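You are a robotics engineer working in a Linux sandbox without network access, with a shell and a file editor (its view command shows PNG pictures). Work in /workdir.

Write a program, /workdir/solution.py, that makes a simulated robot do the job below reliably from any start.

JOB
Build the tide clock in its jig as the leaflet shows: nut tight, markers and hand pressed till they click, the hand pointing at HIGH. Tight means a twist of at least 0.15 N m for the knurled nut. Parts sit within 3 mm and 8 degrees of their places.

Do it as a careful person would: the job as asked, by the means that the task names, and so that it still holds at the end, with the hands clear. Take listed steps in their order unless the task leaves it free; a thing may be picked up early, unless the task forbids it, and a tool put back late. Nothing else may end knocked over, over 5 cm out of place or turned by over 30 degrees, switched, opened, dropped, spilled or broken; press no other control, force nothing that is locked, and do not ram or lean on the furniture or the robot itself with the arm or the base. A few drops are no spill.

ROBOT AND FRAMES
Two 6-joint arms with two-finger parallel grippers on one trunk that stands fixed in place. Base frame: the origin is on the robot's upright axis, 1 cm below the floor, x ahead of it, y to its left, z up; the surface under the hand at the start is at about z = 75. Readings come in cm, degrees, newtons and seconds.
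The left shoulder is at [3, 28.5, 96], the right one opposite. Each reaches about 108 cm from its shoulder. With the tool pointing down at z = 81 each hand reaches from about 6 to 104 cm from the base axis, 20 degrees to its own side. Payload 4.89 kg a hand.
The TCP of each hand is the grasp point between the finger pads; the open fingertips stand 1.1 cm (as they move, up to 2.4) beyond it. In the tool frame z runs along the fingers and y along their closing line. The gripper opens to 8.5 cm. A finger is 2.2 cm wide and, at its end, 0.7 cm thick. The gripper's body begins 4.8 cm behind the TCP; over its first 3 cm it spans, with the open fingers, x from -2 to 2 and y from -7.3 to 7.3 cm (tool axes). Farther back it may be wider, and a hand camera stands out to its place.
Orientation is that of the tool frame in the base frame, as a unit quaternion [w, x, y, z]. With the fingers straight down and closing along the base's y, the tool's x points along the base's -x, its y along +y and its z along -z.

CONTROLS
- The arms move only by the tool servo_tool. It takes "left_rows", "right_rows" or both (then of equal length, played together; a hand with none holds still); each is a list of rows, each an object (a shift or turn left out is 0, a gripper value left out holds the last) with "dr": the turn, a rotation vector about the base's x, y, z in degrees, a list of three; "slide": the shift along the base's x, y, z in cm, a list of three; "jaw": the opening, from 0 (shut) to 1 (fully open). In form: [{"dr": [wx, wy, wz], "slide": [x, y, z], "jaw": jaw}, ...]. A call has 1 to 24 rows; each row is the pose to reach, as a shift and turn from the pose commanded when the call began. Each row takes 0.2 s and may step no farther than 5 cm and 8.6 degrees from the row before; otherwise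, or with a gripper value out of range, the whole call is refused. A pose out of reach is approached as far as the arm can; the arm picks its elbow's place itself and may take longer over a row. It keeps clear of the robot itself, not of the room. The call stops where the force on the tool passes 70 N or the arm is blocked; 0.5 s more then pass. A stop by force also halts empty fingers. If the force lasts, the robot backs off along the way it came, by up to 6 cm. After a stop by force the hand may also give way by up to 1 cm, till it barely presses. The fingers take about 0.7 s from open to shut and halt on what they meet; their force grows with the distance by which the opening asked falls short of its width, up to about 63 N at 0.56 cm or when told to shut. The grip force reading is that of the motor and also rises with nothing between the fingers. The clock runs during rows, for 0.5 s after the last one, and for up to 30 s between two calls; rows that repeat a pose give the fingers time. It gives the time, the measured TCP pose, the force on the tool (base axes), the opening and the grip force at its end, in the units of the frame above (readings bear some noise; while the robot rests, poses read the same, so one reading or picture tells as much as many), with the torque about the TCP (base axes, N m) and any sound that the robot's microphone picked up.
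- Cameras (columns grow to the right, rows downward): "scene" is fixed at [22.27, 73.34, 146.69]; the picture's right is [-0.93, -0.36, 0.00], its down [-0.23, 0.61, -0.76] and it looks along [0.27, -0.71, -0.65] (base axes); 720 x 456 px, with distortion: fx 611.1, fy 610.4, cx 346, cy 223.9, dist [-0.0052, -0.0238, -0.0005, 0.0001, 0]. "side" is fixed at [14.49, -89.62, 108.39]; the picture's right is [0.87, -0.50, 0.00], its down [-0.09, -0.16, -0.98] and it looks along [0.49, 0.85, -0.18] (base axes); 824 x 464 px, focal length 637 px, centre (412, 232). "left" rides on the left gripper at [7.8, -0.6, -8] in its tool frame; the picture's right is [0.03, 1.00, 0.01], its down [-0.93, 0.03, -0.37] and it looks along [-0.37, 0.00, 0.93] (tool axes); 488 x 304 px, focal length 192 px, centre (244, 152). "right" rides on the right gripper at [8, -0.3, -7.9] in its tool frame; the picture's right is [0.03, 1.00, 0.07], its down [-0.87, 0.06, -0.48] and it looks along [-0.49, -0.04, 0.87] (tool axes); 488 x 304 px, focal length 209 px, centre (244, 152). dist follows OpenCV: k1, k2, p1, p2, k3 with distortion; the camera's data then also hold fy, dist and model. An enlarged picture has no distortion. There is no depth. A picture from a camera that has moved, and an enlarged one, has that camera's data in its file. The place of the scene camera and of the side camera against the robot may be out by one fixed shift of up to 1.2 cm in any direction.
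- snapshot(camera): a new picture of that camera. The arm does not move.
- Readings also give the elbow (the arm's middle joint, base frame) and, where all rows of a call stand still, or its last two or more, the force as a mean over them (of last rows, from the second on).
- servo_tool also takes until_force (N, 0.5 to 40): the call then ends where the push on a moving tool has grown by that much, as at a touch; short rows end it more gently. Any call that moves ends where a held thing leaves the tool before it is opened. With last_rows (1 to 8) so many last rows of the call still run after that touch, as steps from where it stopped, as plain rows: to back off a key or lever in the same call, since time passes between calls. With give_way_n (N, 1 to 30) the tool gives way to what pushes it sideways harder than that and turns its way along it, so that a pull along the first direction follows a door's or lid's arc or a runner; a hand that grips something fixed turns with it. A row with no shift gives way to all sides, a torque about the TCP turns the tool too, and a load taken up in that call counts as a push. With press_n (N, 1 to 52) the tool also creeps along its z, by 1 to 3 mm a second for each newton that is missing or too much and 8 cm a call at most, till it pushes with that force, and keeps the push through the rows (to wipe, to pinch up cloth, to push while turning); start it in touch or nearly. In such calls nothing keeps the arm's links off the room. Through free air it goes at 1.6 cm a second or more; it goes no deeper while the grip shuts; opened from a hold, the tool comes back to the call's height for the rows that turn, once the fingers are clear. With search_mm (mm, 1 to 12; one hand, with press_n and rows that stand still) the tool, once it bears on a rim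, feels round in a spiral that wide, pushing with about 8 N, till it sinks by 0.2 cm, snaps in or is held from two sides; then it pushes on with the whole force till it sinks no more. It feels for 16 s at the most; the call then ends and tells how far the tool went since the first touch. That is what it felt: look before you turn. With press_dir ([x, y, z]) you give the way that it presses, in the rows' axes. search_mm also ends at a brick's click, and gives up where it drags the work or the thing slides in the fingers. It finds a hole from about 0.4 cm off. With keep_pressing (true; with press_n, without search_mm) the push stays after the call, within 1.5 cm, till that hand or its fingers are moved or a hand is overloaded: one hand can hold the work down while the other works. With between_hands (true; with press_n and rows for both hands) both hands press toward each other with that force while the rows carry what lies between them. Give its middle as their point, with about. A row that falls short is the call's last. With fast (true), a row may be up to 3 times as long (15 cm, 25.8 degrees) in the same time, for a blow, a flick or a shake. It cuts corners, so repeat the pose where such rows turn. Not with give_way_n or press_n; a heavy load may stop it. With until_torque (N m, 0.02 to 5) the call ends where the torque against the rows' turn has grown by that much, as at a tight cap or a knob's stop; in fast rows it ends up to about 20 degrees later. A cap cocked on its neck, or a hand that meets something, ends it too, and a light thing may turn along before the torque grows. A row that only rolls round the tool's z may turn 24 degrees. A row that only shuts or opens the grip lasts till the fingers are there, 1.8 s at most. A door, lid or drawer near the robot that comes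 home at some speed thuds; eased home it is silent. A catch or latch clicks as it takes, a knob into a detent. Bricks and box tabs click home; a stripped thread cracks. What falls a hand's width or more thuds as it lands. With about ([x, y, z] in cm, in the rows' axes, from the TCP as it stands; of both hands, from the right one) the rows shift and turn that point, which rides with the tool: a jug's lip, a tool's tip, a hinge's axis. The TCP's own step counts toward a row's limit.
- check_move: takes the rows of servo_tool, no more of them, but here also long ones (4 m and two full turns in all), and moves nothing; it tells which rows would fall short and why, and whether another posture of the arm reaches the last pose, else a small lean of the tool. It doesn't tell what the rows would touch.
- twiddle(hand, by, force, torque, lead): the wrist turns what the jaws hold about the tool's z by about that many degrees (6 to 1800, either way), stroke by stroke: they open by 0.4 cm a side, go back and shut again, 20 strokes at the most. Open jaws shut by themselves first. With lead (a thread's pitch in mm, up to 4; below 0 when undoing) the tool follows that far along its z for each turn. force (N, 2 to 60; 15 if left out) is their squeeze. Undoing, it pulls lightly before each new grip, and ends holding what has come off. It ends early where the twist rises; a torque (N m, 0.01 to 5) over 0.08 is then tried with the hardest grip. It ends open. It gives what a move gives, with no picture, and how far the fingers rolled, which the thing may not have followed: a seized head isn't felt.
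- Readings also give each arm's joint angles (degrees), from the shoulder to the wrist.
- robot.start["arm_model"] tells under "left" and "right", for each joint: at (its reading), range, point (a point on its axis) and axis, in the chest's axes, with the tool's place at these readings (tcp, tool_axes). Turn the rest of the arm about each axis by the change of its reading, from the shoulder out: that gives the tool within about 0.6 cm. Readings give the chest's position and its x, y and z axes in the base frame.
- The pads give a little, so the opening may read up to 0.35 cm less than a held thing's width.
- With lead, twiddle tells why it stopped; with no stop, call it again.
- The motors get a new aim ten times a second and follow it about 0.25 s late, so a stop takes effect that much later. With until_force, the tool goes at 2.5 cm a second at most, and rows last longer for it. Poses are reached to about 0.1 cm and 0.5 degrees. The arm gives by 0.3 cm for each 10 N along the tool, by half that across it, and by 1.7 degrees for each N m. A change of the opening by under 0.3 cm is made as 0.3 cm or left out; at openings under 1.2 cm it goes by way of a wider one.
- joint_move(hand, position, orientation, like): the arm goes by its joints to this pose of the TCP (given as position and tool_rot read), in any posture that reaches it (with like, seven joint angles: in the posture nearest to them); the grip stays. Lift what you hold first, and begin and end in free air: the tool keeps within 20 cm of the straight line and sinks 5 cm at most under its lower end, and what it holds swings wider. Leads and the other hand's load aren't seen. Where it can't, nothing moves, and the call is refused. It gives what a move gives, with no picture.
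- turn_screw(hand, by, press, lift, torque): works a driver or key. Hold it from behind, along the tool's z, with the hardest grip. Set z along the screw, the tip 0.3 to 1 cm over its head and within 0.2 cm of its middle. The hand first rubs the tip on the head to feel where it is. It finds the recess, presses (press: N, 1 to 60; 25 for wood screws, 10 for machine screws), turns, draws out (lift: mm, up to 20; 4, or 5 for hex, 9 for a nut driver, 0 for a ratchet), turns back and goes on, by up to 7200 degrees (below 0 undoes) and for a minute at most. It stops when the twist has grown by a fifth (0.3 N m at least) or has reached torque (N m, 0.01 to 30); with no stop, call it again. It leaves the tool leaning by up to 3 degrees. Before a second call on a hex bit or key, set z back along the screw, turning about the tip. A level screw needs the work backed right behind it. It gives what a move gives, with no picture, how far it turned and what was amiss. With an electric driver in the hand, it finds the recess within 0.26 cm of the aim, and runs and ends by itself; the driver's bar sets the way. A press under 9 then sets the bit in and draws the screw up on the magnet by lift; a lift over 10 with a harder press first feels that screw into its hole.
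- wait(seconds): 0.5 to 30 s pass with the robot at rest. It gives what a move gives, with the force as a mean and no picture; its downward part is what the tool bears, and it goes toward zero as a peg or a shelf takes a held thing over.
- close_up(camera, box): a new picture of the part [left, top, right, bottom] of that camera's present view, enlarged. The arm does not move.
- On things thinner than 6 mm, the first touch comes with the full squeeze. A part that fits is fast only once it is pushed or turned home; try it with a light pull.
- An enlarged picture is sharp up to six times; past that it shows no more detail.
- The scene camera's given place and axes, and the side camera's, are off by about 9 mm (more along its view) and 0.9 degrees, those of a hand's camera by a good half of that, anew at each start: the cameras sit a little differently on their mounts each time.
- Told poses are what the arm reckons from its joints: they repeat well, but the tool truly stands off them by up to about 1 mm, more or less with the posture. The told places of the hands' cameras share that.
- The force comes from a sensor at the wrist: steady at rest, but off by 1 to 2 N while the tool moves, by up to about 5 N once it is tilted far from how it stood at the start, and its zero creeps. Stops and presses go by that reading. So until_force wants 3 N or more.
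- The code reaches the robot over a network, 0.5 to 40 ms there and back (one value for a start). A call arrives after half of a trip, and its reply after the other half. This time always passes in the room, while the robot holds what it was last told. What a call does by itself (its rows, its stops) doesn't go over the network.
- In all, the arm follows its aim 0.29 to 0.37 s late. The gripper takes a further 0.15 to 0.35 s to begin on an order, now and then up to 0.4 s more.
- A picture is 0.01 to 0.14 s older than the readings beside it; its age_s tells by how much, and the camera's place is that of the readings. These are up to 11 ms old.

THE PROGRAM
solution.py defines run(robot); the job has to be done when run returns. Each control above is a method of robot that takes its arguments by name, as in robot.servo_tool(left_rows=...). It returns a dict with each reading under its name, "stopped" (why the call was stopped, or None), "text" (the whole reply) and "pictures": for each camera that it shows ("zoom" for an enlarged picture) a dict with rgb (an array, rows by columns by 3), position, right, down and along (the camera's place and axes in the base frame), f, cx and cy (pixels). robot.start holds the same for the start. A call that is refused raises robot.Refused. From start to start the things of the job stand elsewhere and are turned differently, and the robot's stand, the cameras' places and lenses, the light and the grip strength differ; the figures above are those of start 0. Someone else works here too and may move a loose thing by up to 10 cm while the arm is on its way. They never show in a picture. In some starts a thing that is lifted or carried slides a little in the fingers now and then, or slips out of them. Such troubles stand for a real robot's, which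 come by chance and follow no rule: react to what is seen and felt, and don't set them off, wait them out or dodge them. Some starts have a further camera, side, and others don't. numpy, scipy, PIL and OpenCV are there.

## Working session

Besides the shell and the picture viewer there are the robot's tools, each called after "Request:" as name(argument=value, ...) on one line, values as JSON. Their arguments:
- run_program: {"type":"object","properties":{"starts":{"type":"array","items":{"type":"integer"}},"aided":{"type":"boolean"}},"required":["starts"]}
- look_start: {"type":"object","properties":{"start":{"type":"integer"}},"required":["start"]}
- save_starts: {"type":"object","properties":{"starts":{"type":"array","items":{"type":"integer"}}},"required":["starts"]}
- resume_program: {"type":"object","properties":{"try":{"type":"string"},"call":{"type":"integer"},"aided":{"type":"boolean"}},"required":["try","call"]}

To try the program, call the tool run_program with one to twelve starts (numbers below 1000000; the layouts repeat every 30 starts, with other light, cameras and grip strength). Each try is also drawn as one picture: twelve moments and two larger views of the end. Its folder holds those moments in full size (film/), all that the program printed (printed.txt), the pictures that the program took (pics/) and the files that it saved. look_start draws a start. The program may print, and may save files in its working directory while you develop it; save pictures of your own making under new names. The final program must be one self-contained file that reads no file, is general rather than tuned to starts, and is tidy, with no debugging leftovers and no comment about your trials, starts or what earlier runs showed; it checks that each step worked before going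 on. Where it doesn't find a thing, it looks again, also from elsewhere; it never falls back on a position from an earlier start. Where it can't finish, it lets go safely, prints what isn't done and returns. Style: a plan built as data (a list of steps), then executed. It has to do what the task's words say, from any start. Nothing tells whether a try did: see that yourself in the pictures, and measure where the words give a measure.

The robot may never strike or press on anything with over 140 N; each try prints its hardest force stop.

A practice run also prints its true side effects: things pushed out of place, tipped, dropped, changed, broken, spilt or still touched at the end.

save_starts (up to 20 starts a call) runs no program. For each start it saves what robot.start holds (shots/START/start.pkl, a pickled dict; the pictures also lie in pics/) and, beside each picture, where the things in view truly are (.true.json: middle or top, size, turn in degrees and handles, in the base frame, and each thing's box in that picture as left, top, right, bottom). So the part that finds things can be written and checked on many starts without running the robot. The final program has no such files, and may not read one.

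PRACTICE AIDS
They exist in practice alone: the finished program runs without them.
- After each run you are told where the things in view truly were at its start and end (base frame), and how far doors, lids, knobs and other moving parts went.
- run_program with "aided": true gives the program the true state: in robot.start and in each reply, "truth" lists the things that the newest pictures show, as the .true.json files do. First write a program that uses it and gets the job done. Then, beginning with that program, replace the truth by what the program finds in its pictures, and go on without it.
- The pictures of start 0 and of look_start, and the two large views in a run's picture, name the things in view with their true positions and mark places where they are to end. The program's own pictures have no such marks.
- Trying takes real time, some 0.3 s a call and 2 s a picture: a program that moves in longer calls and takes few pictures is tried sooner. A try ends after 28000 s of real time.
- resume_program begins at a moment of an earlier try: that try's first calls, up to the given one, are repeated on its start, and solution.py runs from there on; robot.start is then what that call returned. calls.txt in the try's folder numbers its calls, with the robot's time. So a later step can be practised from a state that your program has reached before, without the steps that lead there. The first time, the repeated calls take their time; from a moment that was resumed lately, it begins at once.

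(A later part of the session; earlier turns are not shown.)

```bash
cd /workdir && cat src/35_parts.py src/40_arm.py
```

```text
# ---------------------------------------------------------------- finding the small parts


class Spot:
    """Something small on the bench; it has a name once it has been looked at closely."""

    def __init__(self, p, shade, strength, name=None):
        self.p, self.tint, self.strength = p, shade, strength
        self.name, self.seat = name, None


class Part:
    """A part of the kit; while it is held, `grip` is its pose in the tool's frame."""

    def __init__(self, kind, pose, colour=None):
        self.kind, self.pose, self.colour = kind, pose, colour
        self.grip, self.seated, self.fitted = None, False, False

    @property
    def name(self):
        return " ".join(filter(None, (self.colour, self.kind)))

    @property
    def middle(self):
        return self.pose.world(MIDDLES[self.kind])


def marker_outline(view, pose):
    head, stem = silhouette(view, pose, [HEAD, STEM], 3.0)
    if pose.local(view.camera.p)[2] < 0:
        stem = path_edge(view, pose, hull_of(view, pose, STEM), 3.0)
    return [head, stem]


def head_outline(view, pose):
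    return silhouette(view, pose, [HEAD], 3.0)


def nut_outline(view, pose):
    top = NUT_THICK - 0.03 if pose.local(view.camera.p)[2] > 0 else 0.03
    return silhouette(view, pose, [NUT], 9.0) + [path_edge(view, pose, ring(radius, top), 3.0)
                                                 for radius in (HOLE - 0.02, NUT_RADIUS - 0.02)]


def washer_outline(view, pose):
    return [path_edge(view, pose, ring(radius, WASHER_THICK - 0.03), 3.0) for radius in (HOLE, WASHER_RADIUS)]


def hand_outline(view, pose):
    return silhouette(view, pose, BODIES["hand"], 3.0)


def movement_outline(view, pose):
    return silhouette(view, pose, [CASE, HANGER, THREAD])[:2] + silhouette(view, pose, [THREAD, SPINDLE])


OUTLINES = {"marker": marker_outline, "nut": nut_outline, "washer": washer_outline, "hand": hand_outline,
            "movement": movement_outline}


def fit_part(views, kind, pose, spread, reaches, outline=None):
    """Metal parts show best by their brightness, the others by their hue."""
    layer = "smooth" if kind in ("nut", "washer") else "hues"
    return fit(views, pose, outline or OUTLINES[kind], spread, reaches, layer)


def disc_mean(image, radius):
    disc = cv2.getStructuringElement(cv2.MORPH_ELLIPSE, (2 * radius + 1, 2 * radius + 1))
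    return cv2.filter2D(image, -1, disc / disc.sum())


def spots_in(view, middle, half):
    """The patches of a small part's size that differ from their surroundings, on the level of a point."""
    cell = 0.1
    steps = np.arange(-half - 2.0, half + 2.0, cell)
    image, valid = view.flat(Pose(middle), steps, steps)
    core, fine = (np.dstack([tint(mean) - view.white, 0.3 * np.log(mean.mean(-1) + 4)]).astype(np.float32)
                  for mean in (disc_mean(image, 7), disc_mean(image, 2)))
    around = ring(15, 0, 12)[:, :2].round().astype(int)
    gaps = [norm(core - np.roll(fine, shift, (0, 1)), axis=-1) for shift in around]
    rough = cv2.GaussianBlur(np.sort(gaps, 0)[1:5].mean(0), (0, 0), 2.5)
    inner = ndimage.minimum_filter(valid, 21) & (np.abs(steps) < half) & (np.abs(steps) < half)[:, None]
    nearby = np.argwhere(np.ones((13, 13))) - 6
    spots = []
    for peak in np.argwhere((rough == ndimage.maximum_filter(rough, 15)) & (rough > 0.1) & inner):
        centres = (peak + nearby)[:, None, ::-1]
        outside = view.sample(centres + around, fine)
        inside = np.array([view.sample(centres + ring(radius, 0, 8)[:, :2], fine) for radius in (4.2, 7.2)])
        gaps = np.sort(norm(inside[:, :, :, None] - outside[:, None], axis=-1), -1)[..., 1:5].mean(-1)
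        strength = np.sort(gaps, -1)[..., :3].mean(-1)
        which, best = np.unravel_index(strength.argmax(), strength.shape)
        if strength.max() > 0.14:
            weights = np.maximum(strength[which] - 0.85 * strength.max(), 0)
            place = steps[0] + cell * (peak + np.average(nearby, 0, weights))
            spots.append(Spot(middle + [*place, 0], np.median(inside[which, best, :, :2], 0), strength.max()))
    return [spot for spot in spots
            if not any(norm(other.p - spot.p) < 1.3 and other.strength > spot.strength for other in spots)]


def unlikeness(shade, name):
    """How far a tint is from that of a part; strong colours vary more, and mostly in depth."""
    usual = np.array(TINTS[name])
    off = shade - usual
    deeper = off @ unit(usual)
    return norm(off - (0.6 if deeper > 0 else 0.2) * deeper * unit(usual)) / (0.17 + 0.2 * norm(usual))


def marker_colour(shade):
    return min((name for name in TINTS if "marker" in name), key=lambda name: unlikeness(shade, name)).split()[0]


def tint_at(view, points):
    return tint(view.sample(view.project(points)).mean(0)) - view.white


def meeting_point(views, points):
    """Where the lines from the cameras through these points come closest."""
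    rays = [unit(point - view.camera.p) for view, point in zip(views, points)]
    across = [1.001 * np.eye(3) - np.outer(ray, ray) for ray in rays]
    return np.linalg.solve(sum(across), sum(a @ point for a, point in zip(across, points)))


def postures(kind, view, middle):
    """The ways in which a part may be lying."""
    if kind == "hand":
        ways = ring(1.0, 0.0, 180)
        shades = [tint_at(view, middle - 0.4 * Z + np.linspace(2.2, 4.6, 12)[:, None] * way) for way in ways]
        yaw = heading(ways[np.argmax([shade @ [1.0, 0.3] for shade in shades])])
        return [turn(Z * yaw) @ turn(X * roll) for roll in range(0, 360, 45)]
    tilts = {"marker": (0, 65, 90, 120, 180), "nut": (0, 90), "washer": (0,)}[kind]
    return [turn(Z * yaw) @ turn(Y * tilt) for tilt in tilts for yaw in range(0, 360, 30 if tilt % 180 else 360)]


def make_out(views, near, shade, scale):
    """The small part of about this tint near a point, from close views, or None."""
    spots = []
    for view in views:
        alike = [spot for spot in spots_in(view, near, 1.8) if norm(spot.tint - shade) < 0.25 + 0.45 * norm(shade)]
        if not alike:
            return None
        spots.append(min(alike, key=lambda spot: norm(spot.p - near) - 3 * spot.strength))
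    middle, shade = meeting_point(views, [spot.p for spot in spots]), np.mean([spot.tint for spot in spots], 0)
    coarse = [view.reduced(max(1, round(view.pixels_per_cm(middle) / 20))) for view in views]
    spread, fits = (0.3, 0.3, 0.3, 15, 15, 15, 0), []
    for kind in {name.split()[-1] for name in TINTS if unlikeness(shade, name) < 2.0}:
        for R in postures(kind, views[0], middle):
            guess = Pose(middle - scale * R @ MIDDLES[kind], R, scale)
            pose, share = fit_part(coarse, kind, guess, spread, (5, 3, 2))
            fits.append((evidence(coarse, pose, OUTLINES[kind], "hues") * share ** 0.5, kind, pose))
    if not fits:
        return None
    _, kind, pose = max(fits, key=lambda found: found[0])
    pose, share = fit_part(views, kind, pose, spread, (5, 3, 2))
    rest = 90 * round(pose.tilt / 90)
    if abs(pose.tilt - rest) < 9:
        R = turn(unit(np.cross(Z, pose.axis)) * (rest - pose.tilt)) @ pose.R
        pose, share = fit_part(views, kind, pose.turned_about(MIDDLES[kind], R), (0.2, 0.2, 0.2, 0, 0, 5, 0), (4, 3, 3))
    note("made out", kind, pose, share, shade)
    return Part(kind, pose, marker_colour(shade) if kind == "marker" else None) if share > 0.5 else None


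# ---------------------------------------------------------------- arms

UPPER_ARM, FOREARM, WRIST_SIDE, WRIST_LINK, HAND_LENGTH = 42.5, 39.2, 13.4, 10.0, 24.2
FULL_OPENING = 8.5


def fingertip(opening):
    """How far the fingertips stand beyond the TCP at this opening."""
    return np.sqrt(5.7 ** 2 - (opening / 2 - 0.55) ** 2) - 3.27


def pad_rim(opening):
    """The rim of a finger pad, with its rounded corners, midway between the fingers."""
    arc, tip = np.radians(np.linspace(0, 90, 16)), fingertip(opening)
    half = np.vstack([np.c_[np.linspace(0, 0.75, 16), np.full(16, tip)],
                      np.c_[0.75 + 0.35 * np.sin(arc), tip - 0.35 + 0.35 * np.cos(arc)],
                      np.c_[np.full(50, 1.1), np.linspace(tip - 0.35, tip - 3.0, 50)]])
    return np.insert(np.vstack([half, half * [-1, 1]]), 1, 0.0, axis=1)


def pinch(point, R, dip, width):
    """The pose at which the pads reach `dip` below a point and are centred on it at its level."""
    rim, ahead = pad_rim(width) @ R.T, np.cross(R[:, 1], Z)
    level = rim[:, 2].min() + dip
    chord = rim[rim[:, 2] <= level + 1e-3] @ ahead
    return Pose(point - level * Z - ahead * (chord.min() + chord.max()) / 2, R)


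class Arm:
    def __init__(self, rig, side):
        self.rig, self.side = rig, side
        self.sign = 1.0 if side == "left" else -1.0
        self.shoulder = np.array([6.0, 42.0 * self.sign, 96.0])
        self.mount, self.white, self.calibrated = np.zeros(6), np.zeros(2), False
        self.aim = self.pose
        self.held = self.dial = None
        view = View(rig.robot.snapshot(camera=side)["pictures"][side])
        self.bracket, self.focal, self.frame = self.pose.holding(view.told), view.f, view.size

    @property
    def pose(self):
        w, x, y, z = self.rig.state[self.side + "_tool_rot"]
        return Pose(self.rig.state[self.side + "_position"], Rotation.from_quat([x, y, z, w]).as_matrix())

    @property
    def force(self):
        return np.array(self.rig.state[self.side + "_force"], float)

    @property
    def torque(self):
        return np.array(self.rig.state[self.side + "_ft_torque"], float)

    @property
    def opening(self):
        return float(self.rig.state[self.side + "_width"])

    @property
    def camera(self):
        """The hand camera in the tool's frame."""
        return self.bracket.carrying(Pose(self.mount[:3], turn(self.mount[3:])))

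    def wrist(self, p, axis):
        """The wrist's middle, the normal of the arm's plane and the way the wrist link points."""
        middle = p - HAND_LENGTH * axis
        out = middle - self.shoulder
        lean = np.arcsin(min(1.0, WRIST_SIDE / max(norm(out[:2]), 1e-6)))
        pan = np.arctan2(out[1], out[0]) + self.sign * lean
        normal = np.array([-np.sin(pan), np.cos(pan), 0.0])
        return middle, normal, unit(np.cross(axis, normal))

    def roll(self, pose):
        link = self.wrist(pose.p, pose.axis)[2]
        return np.degrees(np.arctan2(link @ pose.R[:, 1], -link @ pose.R[:, 0]))

    def rolled(self, p, axis, roll):
        link = self.wrist(p, axis)[2]
        return Pose(p, np.array([-link, np.cross(link, axis), axis]).T @ turn(Z * roll))

    def reaches(self, pose):
        middle, normal, link = self.wrist(pose.p, pose.axis)
        out = middle - WRIST_LINK * link - self.shoulder
        ahead = out @ np.cross(normal, Z)
        return (ahead > 4.0 and 14.0 < np.hypot(ahead, out[2]) < UPPER_ARM + FOREARM - 1.0
                and norm((middle - self.shoulder)[:2]) > WRIST_SIDE + 4.0
                and abs(self.roll(pose)) < 170.0 and abs(normal @ pose.axis) < 0.94)

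    def spheres(self, pose, opening):
        """Middles and radii of balls that fill the hand, its camera and the wrist."""
        balls = hand_balls(round(opening, 1))
        middle, normal, link = self.wrist(pose.p, pose.axis)
        knuckle = middle - WRIST_LINK * link
        forearm = knuckle + self.sign * WRIST_SIDE * normal
        camera = pose.carrying(self.bracket).world(box((-1.2, 1.2), (-0.3, 0.3), (-1.5, -3.5)))
        wrist = [middle + pose.axis, middle - 2 * pose.axis, knuckle, knuckle - 2 * link, forearm]
        return (np.vstack([pose.world(balls[:, :3]), camera, wrist]),
                np.r_[balls[:, 3], np.full(len(camera), 2.3), np.full(len(wrist), 6.0)])

    def path(self, start, goal, stride=4.0, sweep=8.0):
        """Rows from one pose to another that keep the last joint within its range."""
        tilt = turn_between(np.eye(3), swing(start.axis, goal.axis))
        first, last = self.roll(start), self.roll(goal)
        count = max(1, int(np.ceil(norm(goal.p - start.p) / stride)))
        while True:
            poses = [self.rolled(start.p + t * (goal.p - start.p), turn(t * tilt) @ start.axis,
                                 first + t * (last - first)) for t in np.arange(1, count + 1) / count]
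            widest = max(norm(turn_between(a.R, b.R)) for a, b in zip([start] + poses, poses))
            if widest <= sweep:
                return poses
            if count > 150:
                raise Setback("no smooth path for the %s arm" % self.side)
            count = int(np.ceil(count * min(widest / sweep, 12.0)))

    def through(self, goals, stride=4.0, sweep=8.0):
        return [pose for a, b in zip((self.aim,) + goals, goals) for pose in self.path(a, b, stride, sweep)]

    def go(self, *goals, stride=4.0, sweep=8.0, opening=None, **options):
        poses = self.through(goals, stride, sweep)
        return self.rig.play({self: poses + poses[-1:]}, opening, **options)

    def shift(self, d, **options):
        return self.go(self.aim.shifted(d), **options)

    def set_jaws(self, opening):
        return self.rig.play({self: [self.aim]}, opening)

    def picture(self, around=None, size=0.0):
        """The whole view, or a close-up that is `size` cm high at the given point."""
        robot = self.rig.robot
        if around is None:
            picture = robot.snapshot(camera=self.side)["pictures"][self.side]
        else:
            c = self.pose.carrying(self.camera).local(around)
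            depth, whole = max(c[2], 3.0), self.frame
            half = whole / 2 * np.clip(self.focal * size / depth / whole[1], 1 / 6, 1)
            middle = np.clip(whole / 2 + self.focal * c[:2] / depth, half, whole - half)
            corners = [float(v) for v in np.r_[middle - half, middle + half]]
            picture = robot.close_up(camera=self.side, box=corners)["pictures"]["zoom"]
        view = View(picture, self.mount, self.white)
        hand = view.told.holder(self.bracket)
        for part in finger_boxes(self.opening):
            view.hide(hand.world(box(*part)), int(0.03 * view.f / 12) + 1)
        return view


def finger_boxes(opening):
    """The pads, their backs and the links of both fingers, as x, y and z ranges in the tool's frame."""
    tip, half = fingertip(opening), opening / 2
    parts = [((-1.1, 1.1), (half, half + 0.7), (tip - 3.8, tip)),
             ((-0.8, 0.8), (half + 0.7, half + 1.35), (tip - 3.8, tip - 0.55)),
             ((-1.5, 1.5), (half + 0.05, half + 3.3), (tip - 5.6, tip - 3.8)),
             ((-2.0, 2.0), (0.0, min(half + 6.3, 7.4)), (-9.0, tip - 5.6))]
    return [(xs, (side * ys[0], side * ys[1]), zs) for xs, ys, zs in parts for side in (1, -1)]


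@functools.lru_cache(maxsize=None)
def hand_balls(opening):
    """Rows of x, y, z and radius that fill the gripper, in the tool's frame."""
    balls = [[0.0, 0.0, z, 4.4] for z in np.arange(-9.0, -22.0, -3.0)]
    for ranges in finger_boxes(opening):
        radius = np.ptp(ranges, axis=1).min() / 2
        steps = [np.linspace(min(r) + radius, max(r) - radius, int(np.ptp(r) / radius - 0.5)) for r in ranges]
        balls += [[*point, radius] for point in itertools.product(*steps)]
    return np.array(balls)


class Rig:
    """The robot with its newest readings."""

    def __init__(self, robot):
        self.robot, self.state, self.clicks = robot, robot.start, 0
        self.left, self.right = Arm(self, "left"), Arm(self, "right")
        self.arms = (self.left, self.right)

    def call(self, control, **arguments):
        self.state = getattr(self.robot, control)(**arguments)
        self.clicks += any(sound in str(self.state.get("heard")) for sound in ("snap", "click"))
        return self.state

    def can_follow(self, paths):
        """Whether the arms can run through their poses, keeping clear of the robot itself."""
        rows = {arm.side + "_rows": [row(arm.aim, pose) for pose in thinned(poses, 24)] for arm, poses in paths.items()}
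        return "every row is in reach" in self.robot.check_move(**rows)["text"]

    def play(self, paths, opening=None, **options):
        """Runs the arms through their poses; ends early at a stop."""
        count = max(len(poses) for poses in paths.values())
        for begin in range(0, count, 24):
            rows = {}
            for arm, poses in paths.items():
                part = [poses[min(k, len(poses) - 1)] for k in range(begin, min(begin + 24, count))]
                rows[arm.side + "_rows"] = [row(arm.aim, pose, opening) for pose in part]
                arm.aim = part[-1]
            reply = self.call("servo_tool", **rows, **options)
            if reply["stopped"] or "press_n" in options or "out of reach" in reply["text"]:
                for arm in paths:
                    arm.aim = arm.pose
                break
        return reply


def thinned(poses, count):
    return [poses[(k * len(poses) - 1) // count] for k in range(1, count + 1)]


def row(start, pose, opening=None):
    step = {"slide": (pose.p - start.p).tolist(), "dr": turn_between(start.R, pose.R).tolist()}
    if opening is not None:
        step["jaw"] = float(np.clip(opening / FULL_OPENING, 0, 1))
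    return step
```

```bash
cd /workdir && cat src/45_bench.py src/50_survey.py
```

```text
# ---------------------------------------------------------------- the bench and moving about on it


class Obstacles:
    """Convex bodies as prisms in their own frames; turned bodies count as cylinders."""

    def __init__(self, bodies):
        self.p = np.array([pose.world((body.min(0) + body.max(0)) / 2) for pose, body in bodies])
        self.R = np.array([pose.R for pose, _ in bodies])
        self.halves = np.array([pose.s * np.ptp(body, axis=0) / 2 for pose, body in bodies])[:, None]
        self.rounding = self.halves[..., 0] * np.array([[len(body) > 16] for _, body in bodies])

    def distance(self, points):
        q = np.abs((points - self.p[:, None]) @ self.R) - self.halves
        x, y, z = q[..., 0] + self.rounding, q[..., 1] + self.rounding, q[..., 2]
        side = np.hypot(np.maximum(x, 0), np.maximum(y, 0)) + np.minimum(np.maximum(x, y), 0) - self.rounding
        return (np.hypot(np.maximum(side, 0), np.maximum(z, 0)) + np.minimum(np.maximum(side, z), 0)).min(0)

    def gaps(self, arm, pose, opening):
        """How far each piece of the arm stays off; the bulkier ones are given a wider berth."""
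        points, radii = arm.spheres(pose, opening)
        return self.distance(points) - radii - 0.25 * np.maximum(radii - 0.35, 0)

    def room(self, arm, pose, opening):
        return self.gaps(arm, pose, opening).min()

    def crowding(self, arm, pose, opening):
        """How tight a pose is that is come to from above; infinite where it cannot be had."""
        if not (arm.reaches(pose) and arm.reaches(pose.shifted(4 * Z))):
            return np.inf
        gaps = self.gaps(arm, pose.shifted(0.25 * Z), opening)
        return np.exp(-2 * gaps).sum() if gaps.min() > 0.1 else np.inf

    def top(self, point):
        """The height of the highest surface below a point."""
        heights = point[2] - np.arange(0, 12, 0.01)
        inside = self.distance(np.c_[np.tile(point[:2], (len(heights), 1)), heights]) <= 0
        return heights[inside.argmax()]


class Bench:
    """The robot and all that it has found out about its workplace."""

    def __init__(self, robot):
        self.rig = Rig(robot)
        self.left, self.right = self.rig.arms
        self.table, self.scale = TOLD_TABLE, 1.0
        self.dial = self.pedestal = self.jig = self.rack = self.leaflet = None
        self.parts, self.spots = [], []
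        self.arm, self.last_seen = self.left, None

    def seat(self, place):
        """The pose of a part at a place on the dial, or with no place in the jig's pocket."""
        return self.jig if place is None else Pose(self.dial.world(place), self.dial.R, self.scale)

    def floors(self):
        """The level things on which a part may lie, as far as they are known."""
        things = [(Pose(Z * self.table), TOP), (self.pedestal, PEDESTAL), (self.dial, DIAL_BODY),
                  (self.jig, JIG_BOARD), (self.rack, RACK_BLOCK), (self.rack, TRAY)]
        return [(pose, body) for pose, body in things if pose]

    def furniture(self):
        room = self.jig and Pose(self.jig.p, self.jig.R)
        things = [(self.jig, JIG_FITTINGS), (room, KEEP_OUT), (self.rack, PEG), (self.leaflet, [EASEL]),
                  (Pose(np.zeros(3)), [TRUNK])]
        return self.floors() + [(pose, body) for pose, bodies in things if pose for body in bodies]

    def obstacles(self, without=None):
        """All that stands fast: the furniture, the parts that are known and those seated in the rack."""
        bodies = [(part.pose, body) for part in self.parts for body in BODIES[part.kind]
                  if part is not without and part.grip is None]
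        bodies += [(spot.seat.pose, BODIES[spot.seat.kind][0]) for spot in self.spots if spot.seat]
        return Obstacles(bodies + [(pose, body) for pose, body in self.furniture() if body is not without])

    def litter(self):
        """The loose things, which would give way to a touch."""
        return Obstacles([(Pose(np.zeros(3)), TRUNK)] + [(Pose(spot.p), LUMP) for spot in self.spots
                                                         if not spot.seat and spot.name != "nothing"])

    def route(self, arm, goal, opening):
        """The corners of the ways to a goal that are clear and within reach, the lowest first."""
        fields, start = (self.obstacles(), self.litter()), arm.aim
        load = arm.held.grip.world(np.vstack(BODIES[arm.held.kind])) if arm.held else np.zeros((1, 3))

        def room(pose):
            return min(min(field.room(arm, pose, opening), field.distance(pose.world(load)).min()) for field in fields)

        ends = [(end, room(end)) for end in (start, goal)]

        def wanted(pose):
            return min(1.5, *(spare - 0.2 * abs(spare) - 0.05 + 0.15 * norm(pose.p - end.p)
                              + 0.02 * norm(turn_between(pose.R, end.R)) for end, spare in ends))

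        inward = unit((arm.shoulder + [35, -15 * arm.sign, 0] - (start.p + goal.p) / 2) * [1, 1, 0])
        for pull, rise in ((0, None), (0, 0), (0, 3), (0, 7), (8, 7), (0, 14), (16, 12), (8, 22), (24, 18)):
            corners = [start, goal]
            if rise is not None:
                top = max(start.p[2], goal.p[2]) + rise
                corners[1:1] = [Pose(np.r_[pose.p[:2], top] + pull * inward, pose.R) for pose in corners]
            way = [pose for a, b in zip(corners, corners[1:]) for pose in arm.path(a, b, 1.5)]
            if all(arm.reaches(pose) and room(pose) > wanted(pose) for pose in way):
                yield tuple(corners[1:])

    def travel(self, arm, goal, opening=None):
        for corners in self.route(arm, goal, max(arm.opening, opening or 0.0)):
            if self.rig.can_follow({arm: arm.through(corners)}):
                if arm.go(*corners, opening=opening)["stopped"] or norm(arm.pose.p - goal.p) > 0.6:
                    arm.aim = arm.pose
                    raise Setback("the %s arm was stopped on its way" % arm.side)
                arm.aim = arm.aim.towards(arm.pose, 0.3)
                return
        raise NoWay("no clear way for the %s arm" % arm.side)

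    def park(self, arm):
        rest = Pose([36.0, 50.0 * arm.sign, 113.0], tool())
        if norm(arm.pose.p - rest.p) > 2.0:
            self.travel(arm, rest)

    def face(self, arm, point, distance, side=Z, yaw=None):
        """Brings the camera to this distance from a point, as nearly from the given side as may be."""
        obstacles, stations = self.obstacles(), []
        sight = turn(-17 * Y) @ Z
        for spin, pitch in itertools.product(range(-180, 180, 20), range(-43, 48, 10)):
            R = tool(spin, pitch)
            pose = Pose(point - R @ (arm.camera.p + distance * sight), R)
            if arm.reaches(pose):
                effort = abs(arm.roll(pose) - arm.roll(arm.aim)) / 20 if yaw is None else abs(wrap(spin - yaw)) / 2
                stations.append((angle_between(-R @ sight, side) + abs(pitch) / 5 + effort, pose))
        clear = (pose for _, pose in sorted(stations, key=lambda s: s[0])
                 if obstacles.room(arm, pose, FULL_OPENING) > 1.0)
        for pose in itertools.islice(clear, 12):
            try:
                return self.travel(arm, pose, None if arm.held else FULL_OPENING)
            except NoWay:
                continue
        raise NoWay("the %s camera cannot be brought to look there" % arm.side)

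    def look(self, arm, point, distance, size, side=Z, yaw=None):
        self.face(arm, point, distance, side, yaw)
        return arm.picture(point, size)

    def touch(self, arm, point, part=None):
        """Sets the shut fingers on what lies at about this point; returns the height of its top."""
        obstacles = self.obstacles(part)
        for pose in fingertip_poses(arm, point):
            if obstacles.room(arm, pose.shifted(0.6 * Z), 0.0) > 0.5:
                self.travel(arm, pose.shifted(2.2 * Z), 0.0)
                if not arm.go(pose.shifted(-0.8 * Z), stride=0.2, until_force=4)["stopped"]:
                    raise Setback("nothing was felt where something should be")
                return arm.pose.world(pad_rim(0.0))[:, 2].min()
        raise NoWay("the %s arm cannot touch that place" % arm.side)


def fingertip_poses(arm, point):
    """Poses within reach that set the shut fingers on a point, the most upright and nearest first."""
    poses = [(abs(pitch), pinch(point, tool(yaw, pitch), 0.0, 0.0))
             for pitch in (0, -10, 10, -20, 20, -30, 30) for yaw in range(-180, 180, 15)]
    poses.sort(key=lambda entry: entry[0] + abs(arm.roll(entry[1]) - arm.roll(arm.aim)) / 40)
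    return (pose for _, pose in poses if arm.reaches(pose.shifted(-2 * Z)) and arm.reaches(pose.shifted(4 * Z)))


# ---------------------------------------------------------------- taking stock

OUTLOOKS = ((56, 27), (78, 30), (40, 30), (58, -5), (58, 50), (58, -35))
CALIBRATION = ((32, 0, 0), (22, 70, 30), (22, -70, 30), (15, 0, 12))  # distance, hand's yaw, slant of the view
PATCHES = ((-12, -22), (10, -26), (-14, 18), (8, 18), (0, 0))         # of the bench, from the jig


def find_dial(bench, arm):
    """Looks over the bench for the dial; returns the first sighting of its holes."""
    for x, y in OUTLOOKS:
        view = bench.look(arm, np.array([x, y, bench.table + 4.0]), 54, 44, Z - 0.2 * X, 0.0)
        for height in (4.7, 1.2):
            dial = spot_dial([view], bench.table + height)
            if dial:
                near = arm.picture(dial.p, 28)
                dial, sureness = orient_dial([near], spot_dial([near], dial.p[2]) or dial)
                sightings = sight_dial(near, dial)
                note("dial", dial, sureness, len(sightings))
                if sureness > 0.05 and sightings:
                    bench.dial = dial
                    return sightings
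    raise Setback("the dial was not found")


def sight_dial(view, dial):
    """The holes that a picture shows, with their pixels."""
    rough, _ = snap(view, dial, dial_outline, 1.6, "darkness")
    pose, share = fit([view], rough, dial_outline, (1, 1, 3, 2, 2, 3, 0), (5, 3, 2, 2), "darkness")
    uv = view.project(pose.world(DIAL_HOLES))
    shown = view.shows(uv)
    return [(view, DIAL_HOLES[shown], uv[shown])] if share > 0.5 and shown.sum() > 6 else []


def calibrate(bench, arm, sightings):
    """Finds how the camera sits on the hand, and the dial's pose and size, from views far and near."""
    for distance, yaw, slant in CALIBRATION:
        yaw += heading(bench.dial.p - arm.shoulder) / 2
        view = bench.look(arm, bench.dial.p, distance, 20, turn(Z * yaw) @ turn(-slant * Y) @ Z, yaw)
        sightings = sightings + sight_dial(view, bench.dial)
        if sightings:
            bench.dial, _ = solve_mount(sightings, bench.dial)
    if len(sightings) < 4:
        raise Setback("the %s camera lost sight of the dial" % arm.side)
    bench.dial, unrest = solve_mount(sightings, bench.dial, feel_dial(bench, arm))
    views = [sighting[0] for sighting in sightings]
    bench.dial, sureness = orient_dial(views, bench.dial)
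    arm.white += np.median([tint_at(view, bench.dial.world(ring(5.8))) for view in views], 0)
    note("calibrated", arm.side, len(sightings), arm.mount, bench.dial, unrest, sureness, arm.white)
    if unrest > 0.2:
        raise Setback("the %s camera's views of the dial do not agree" % arm.side)
    bench.dial = arm.dial = Pose(bench.dial.p, turn(Z * bench.dial.yaw), bench.dial.s)
    bench.scale, arm.calibrated = bench.dial.s, True


def feel_dial(bench, arm):
    point = bench.dial.p + 3.4 * unit((arm.shoulder - bench.dial.p) * [1, 1, 0])
    point[2] = bench.touch(arm, point)
    arm.shift(4 * Z)
    return point


def spot_jig(bench, arm):
    """The rough pose of the jig, which is told from other boards by its pocket and screws."""
    top, scale = bench.table + JIG_THICK, bench.dial.s
    for step in ((0, -22), (0, 22), (-20, -10), (20, -10)):
        view = bench.look(arm, np.r_[bench.dial.p[:2] + step, top], 54, 44, Z - 0.2 * X, 0.0)
        for board in spot_slabs(view, top, [JIG_HALF * scale] * 2, True):
            jig, share = locate([view], quarter_turns(Pose(board.p, board.R, scale)), jig_outline, 2.5)
            note("jig?", jig, share)
            if share > 0.65:
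                return min(quarter_turns(jig), key=lambda pose: abs(pose.yaw))
    raise Setback("the jig was not found")


def from_two_sides(bench, arm, point, distance, size, spread=0.4):
    """Two views of a point, from either side of the arm's way to it."""
    ahead = unit((point - arm.shoulder) * [1, 1, 0])
    return [bench.look(arm, point, distance, size, Z - 0.2 * ahead + side * np.cross(Z, ahead))
            for side in (spread, -spread)]


def find_jig(bench, arm):
    views = from_two_sides(bench, arm, bench.jig.p, 30, 30)
    jig, share = locate(views, quarter_turns(bench.jig), jig_outline, 3.0)
    note("jig", jig, share)
    if share < 0.7:
        raise Setback("the jig could not be measured")
    bench.jig, bench.table = jig, jig.p[2] - JIG_THICK * jig.s


def behind_jig(bench):
    """Where an easel would stand if it were set close behind the jig."""
    foot = bench.jig.world([JIG_HALF + 1.5, 0, -JIG_THICK])
    return Pose(foot, bench.jig.R @ turn(-LEAFLET_LEAN * Y))


def find_leaflet(bench, arm):
    guess = behind_jig(bench).shifted(bench.jig.R @ (2.5 * X))
    views = [bench.look(arm, guess.world([13, 0, 0]), 45, 40, bench.jig.R @ [-0.8, side, 0.8]) for side in (0.3, -0.3)]
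    fits = []
    for yaw in (0, -4, 4):
        rough, _ = snap(views[0], Pose(guess.p, turn(Z * yaw) @ guess.R), leaflet_outline, 7.0, "darkness")
        fits.append(fit(views, rough, leaflet_outline, (3, 3, 0.2, 1, 1, 6, 0.02), (12, 6, 3, 2), "darkness"))
    pose, share = max(fits, key=lambda found: found[1])
    note("leaflet", bench.jig.holding(pose), share)
    if share < 0.4:
        raise Setback("the leaflet was not found")
    bench.leaflet = pose


def read_leaflet(bench, arm):
    """The marker steps in their order, each a list of (hour, colour)."""
    view = bench.look(arm, bench.leaflet.world(PLAN_MIDDLE), 36, 10, bench.jig.R @ [-0.8, 0.1, 0.9])
    sheet, _ = snap(view, bench.leaflet, plan_outline, 1.2, "darkness")
    sheet, share = fit([view], sheet, plan_outline, (0.5, 0.5, 0.5, 1, 1, 1, 0), (4, 2), "darkness")
    paper = tint_at(view, sheet.world(PLAN_MIDDLE + box((-2, 0, 2), (-4.4, 4.4), (0,))))
    shades = [tint_at(view, sheet.world(PLAN_MIDDLE + dot + ring(0.08, 0, 8))) - paper
              for dot in HOURS * PLAN_RING / DIAL_RING]
    colours = [marker_colour(shade) for shade in shades]
    view = arm.picture(bench.leaflet.world(np.mean(ICONS, (0, 1))), 22)
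    icons = [{marker_colour(tint_at(view, bench.leaflet.world(icon + ring(0.2, 0, 8))) - paper) for icon in panel}
             for panel in ICONS]
    note("leaflet reads", share, colours, icons, np.array(shades).ravel())
    step_of = {colour: next((k for k, panel in enumerate(icons) if colour in panel), None) for colour in colours}
    if share < 0.6 or None in step_of.values() or sorted(map(colours.count, step_of)) != [1, 1, 2, 4, 4]:
        raise Setback("the leaflet could not be read")
    return [[(hour, colour) for hour, colour in enumerate(colours) if step_of[colour] == k] for k in range(len(icons))]


def take_stock(bench):
    """Finds the dial, the jig and the leaflet, and returns the leaflet's marker steps."""
    arm = bench.left
    for each in bench.rig.arms:
        each.shift(Z * max(0.0, 112.0 - each.pose.p[2]))
    bench.park(bench.right)
    sightings = find_dial(bench, arm)
    bench.pedestal = bench.dial
    bench.jig = spot_jig(bench, arm)
    bench.leaflet = behind_jig(bench)
    calibrate(bench, arm, sightings)
    bench.pedestal = bench.dial
    find_jig(bench, arm)
    find_leaflet(bench, arm)
    return read_leaflet(bench, arm)


def use(bench, arm):
    """Lets one arm work alone, by its own measure of the dial."""
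    bench.park(bench.left if arm is bench.right else bench.right)
    bench.arm = arm
    if not arm.calibrated:
        calibrate(bench, arm, sight_dial(bench.look(arm, bench.dial.p, 48, 24, Z - 0.2 * X), bench.dial))
    elif not arm.dial:
        measure_dial(bench, arm)
    bench.dial = arm.dial


def measure_dial(bench, arm):
    views = from_two_sides(bench, arm, bench.dial.p, 22, 21)
    rough, _ = snap(views[0], bench.dial, face_outline, 1.6)
    pose, share = fit(views, rough, face_outline, (1, 1, 0.5, 3, 3, 4, 0), (8, 4, 2, 2))
    note("dial measured", arm.side, pose, share)
    if share < 0.5:
        raise Setback("the dial is not where it was")
    bench.dial = arm.dial = pose if pose.tilt > 0.7 else Pose(pose.p, turn(Z * pose.yaw), pose.s)


def patches(bench, arm, near):
    """Views of the bench from above, patch by patch outward from a point, and then from aslant."""
    points = [np.r_[(bench.jig.p + bench.jig.R @ [x, y, 0])[:2], bench.table + 1.0] for x, y in PATCHES]
    points.sort(key=lambda point: norm(point - near))
    for slant in ([-0.1, 0, 1], [-0.4, -0.45, 1], [-0.3, 0.45, 1]):
        for point in points:
            try:
                yield point, bench.look(arm, point, 36, 32, bench.jig.R @ slant, bench.jig.yaw)
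            except NoWay:
                continue


def find_movement(bench, arm):
    bench.parts = [part for part in bench.parts if part.kind != "movement"]
    for _, view in patches(bench, arm, bench.jig.world([-15, 15, 0])):
        for slab in spot_slabs(view, bench.table + 1.2, [CASE_HALF * bench.scale + 0.1] * 2, False):
            foot = slab.p + Z * (JIG_THICK * bench.scale * (np.abs(bench.jig.local(slab.p)).max() < JIG_HALF) - 1.2)
            views = from_two_sides(bench, arm, foot + 1.5 * Z, 22, 13)
            pose, share = locate(views, quarter_turns(Pose(foot, slab.R, bench.scale)), movement_outline, 1.2, "hues")
            note("movement", pose, share)
            if share > 0.6:
                bench.parts.append(Part("movement", pose))
                return bench.parts[-1]
    raise Setback("the movement was not found")


def find_rack(bench, arm):
    scale, top = bench.scale, bench.table + RACK_THICK * bench.scale
    middle = (RACK_DEEP + TRAY_END) / 2
    for x, y in ((-2, -24), (-12, -24), (-12, 0)):
        view = bench.look(arm, bench.jig.world([x, y, 0]), 38, 36, Z - 0.1 * X, bench.jig.yaw)
        view.hide(bench.jig.world(np.vstack([JIG_BOARD, *JIG_FITTINGS])))
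        for board in spot_slabs(view, top - 0.4, scale * np.array([RACK_DEEP - middle, RACK_WIDE]), True):
            guesses = [Pose(pose.world([-middle, 0, 0.4]), pose.R, scale) for pose in quarter_turns(board)]
            rack, share = locate(from_two_sides(bench, arm, board.p, 28, 28), guesses, rack_outline, 2.5)
            note("rack", rack, share, rack.p[2] - top)
            if share > 0.75:
                bench.rack = rack
                return
    raise Setback("the rack was not found")


def note_spots(bench, view, middle):
    """Brings the list of small things up to date for all that a view shows."""
    known = [(bench.leaflet, SHEET)] + [(part.pose, body) for part in bench.parts for body in BODIES[part.kind]
                                        if body is not CASE and body is not HANGER]
    seats = [Part("marker", Pose(bench.rack.world(hole), None, bench.scale)) for hole in RACK_HOLES]
    seats.append(Part("washer", Pose(bench.rack.world(WASHER_POST), None, bench.scale)))
    ground, fresh = Obstacles(bench.floors()), []
    for spot in spots_in(view, middle, 30):
        uv = view.project(spot.p)
        x, y, _ = bench.jig.holding(Pose(spot.p)).p
        if any(depth_in(view, *thing, uv) > 0 for thing in known) or not (-32 < x < 34 and -44 < y < 42):
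            continue
        seat = min(seats, key=lambda seat: norm(view.on_plane(uv, seat.middle) - seat.middle))
        if norm(view.on_plane(uv, seat.middle) - seat.middle) < 0.7:
            if not stands_there(view, seat):
                continue
            spot.p, spot.seat = seat.middle, seat
            seat.colour = marker_colour(spot.tint) if seat.kind == "marker" else None
            spot.name = seat.name
        else:
            spot.p = view.on_plane(uv, Z * (ground.top(spot.p + 8 * Z) + 0.8))
        fresh.append(spot)
    bench.spots = fresh + [old for old in bench.spots if not view.shows(view.project(old.p + ring(2.0, 0, 8))).all()
                           and all(norm((old.p - new.p)[:2]) > 1.3 for new in fresh)]


def stands_there(view, part, least=0.6):
    """Whether a picture shows at least this share of the part's outline at its pose."""
    outline = head_outline if part.kind == "marker" else None
    reach = max(3, round(0.2 * view.pixels_per_cm(part.pose.p)))
    pose, share = fit_part([view], part.kind, part.pose, (0.1, 0.1, 0, 0, 0, 0, 0), (reach, 3, 2), outline)
    note("stands", part.name, pose.p - part.pose.p, share)
    return share > least and norm(pose.p - part.pose.p) < 0.35


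def seek(bench, arm, name):
    """Finds a loose part by name, looking over more and more of the bench."""
    near, bench.last_seen = bench.rack.p if bench.last_seen is None else bench.last_seen, None
    for patch in itertools.chain([None], patches(bench, arm, near)):
        if patch:
            note_spots(bench, patch[1], patch[0])
        likely = [spot for spot in bench.spots
                  if spot.name == name or (spot.name is None and unlikeness(spot.tint, name) < 1.3)]
        for spot in sorted(likely, key=lambda s: (s.name is None, unlikeness(s.tint, name) - 2 * s.strength))[:4]:
            part = spot.seat or examine(bench, arm, spot)
            spot.name = part.name if part else "nothing"
            if spot.name == name:
                bench.spots = [other for other in bench.spots if norm(other.p - spot.p) > 1.5]
                bench.parts.append(part)
                return part
    raise Setback("no %s was found" % name)


def examine(bench, arm, spot):
    try:
        size = 12 if unlikeness(spot.tint, "hand") < 1.3 else 7
        return make_out(from_two_sides(bench, arm, spot.p, 19, size, 0.35), spot.p, spot.tint, bench.scale)
    except NoWay:
        return None


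def look_over_parts(bench):
    use(bench, bench.right)
    find_rack(bench, bench.right)
    for point, view in itertools.islice(patches(bench, bench.right, bench.rack.p), 2):
        note_spots(bench, view, point)
```

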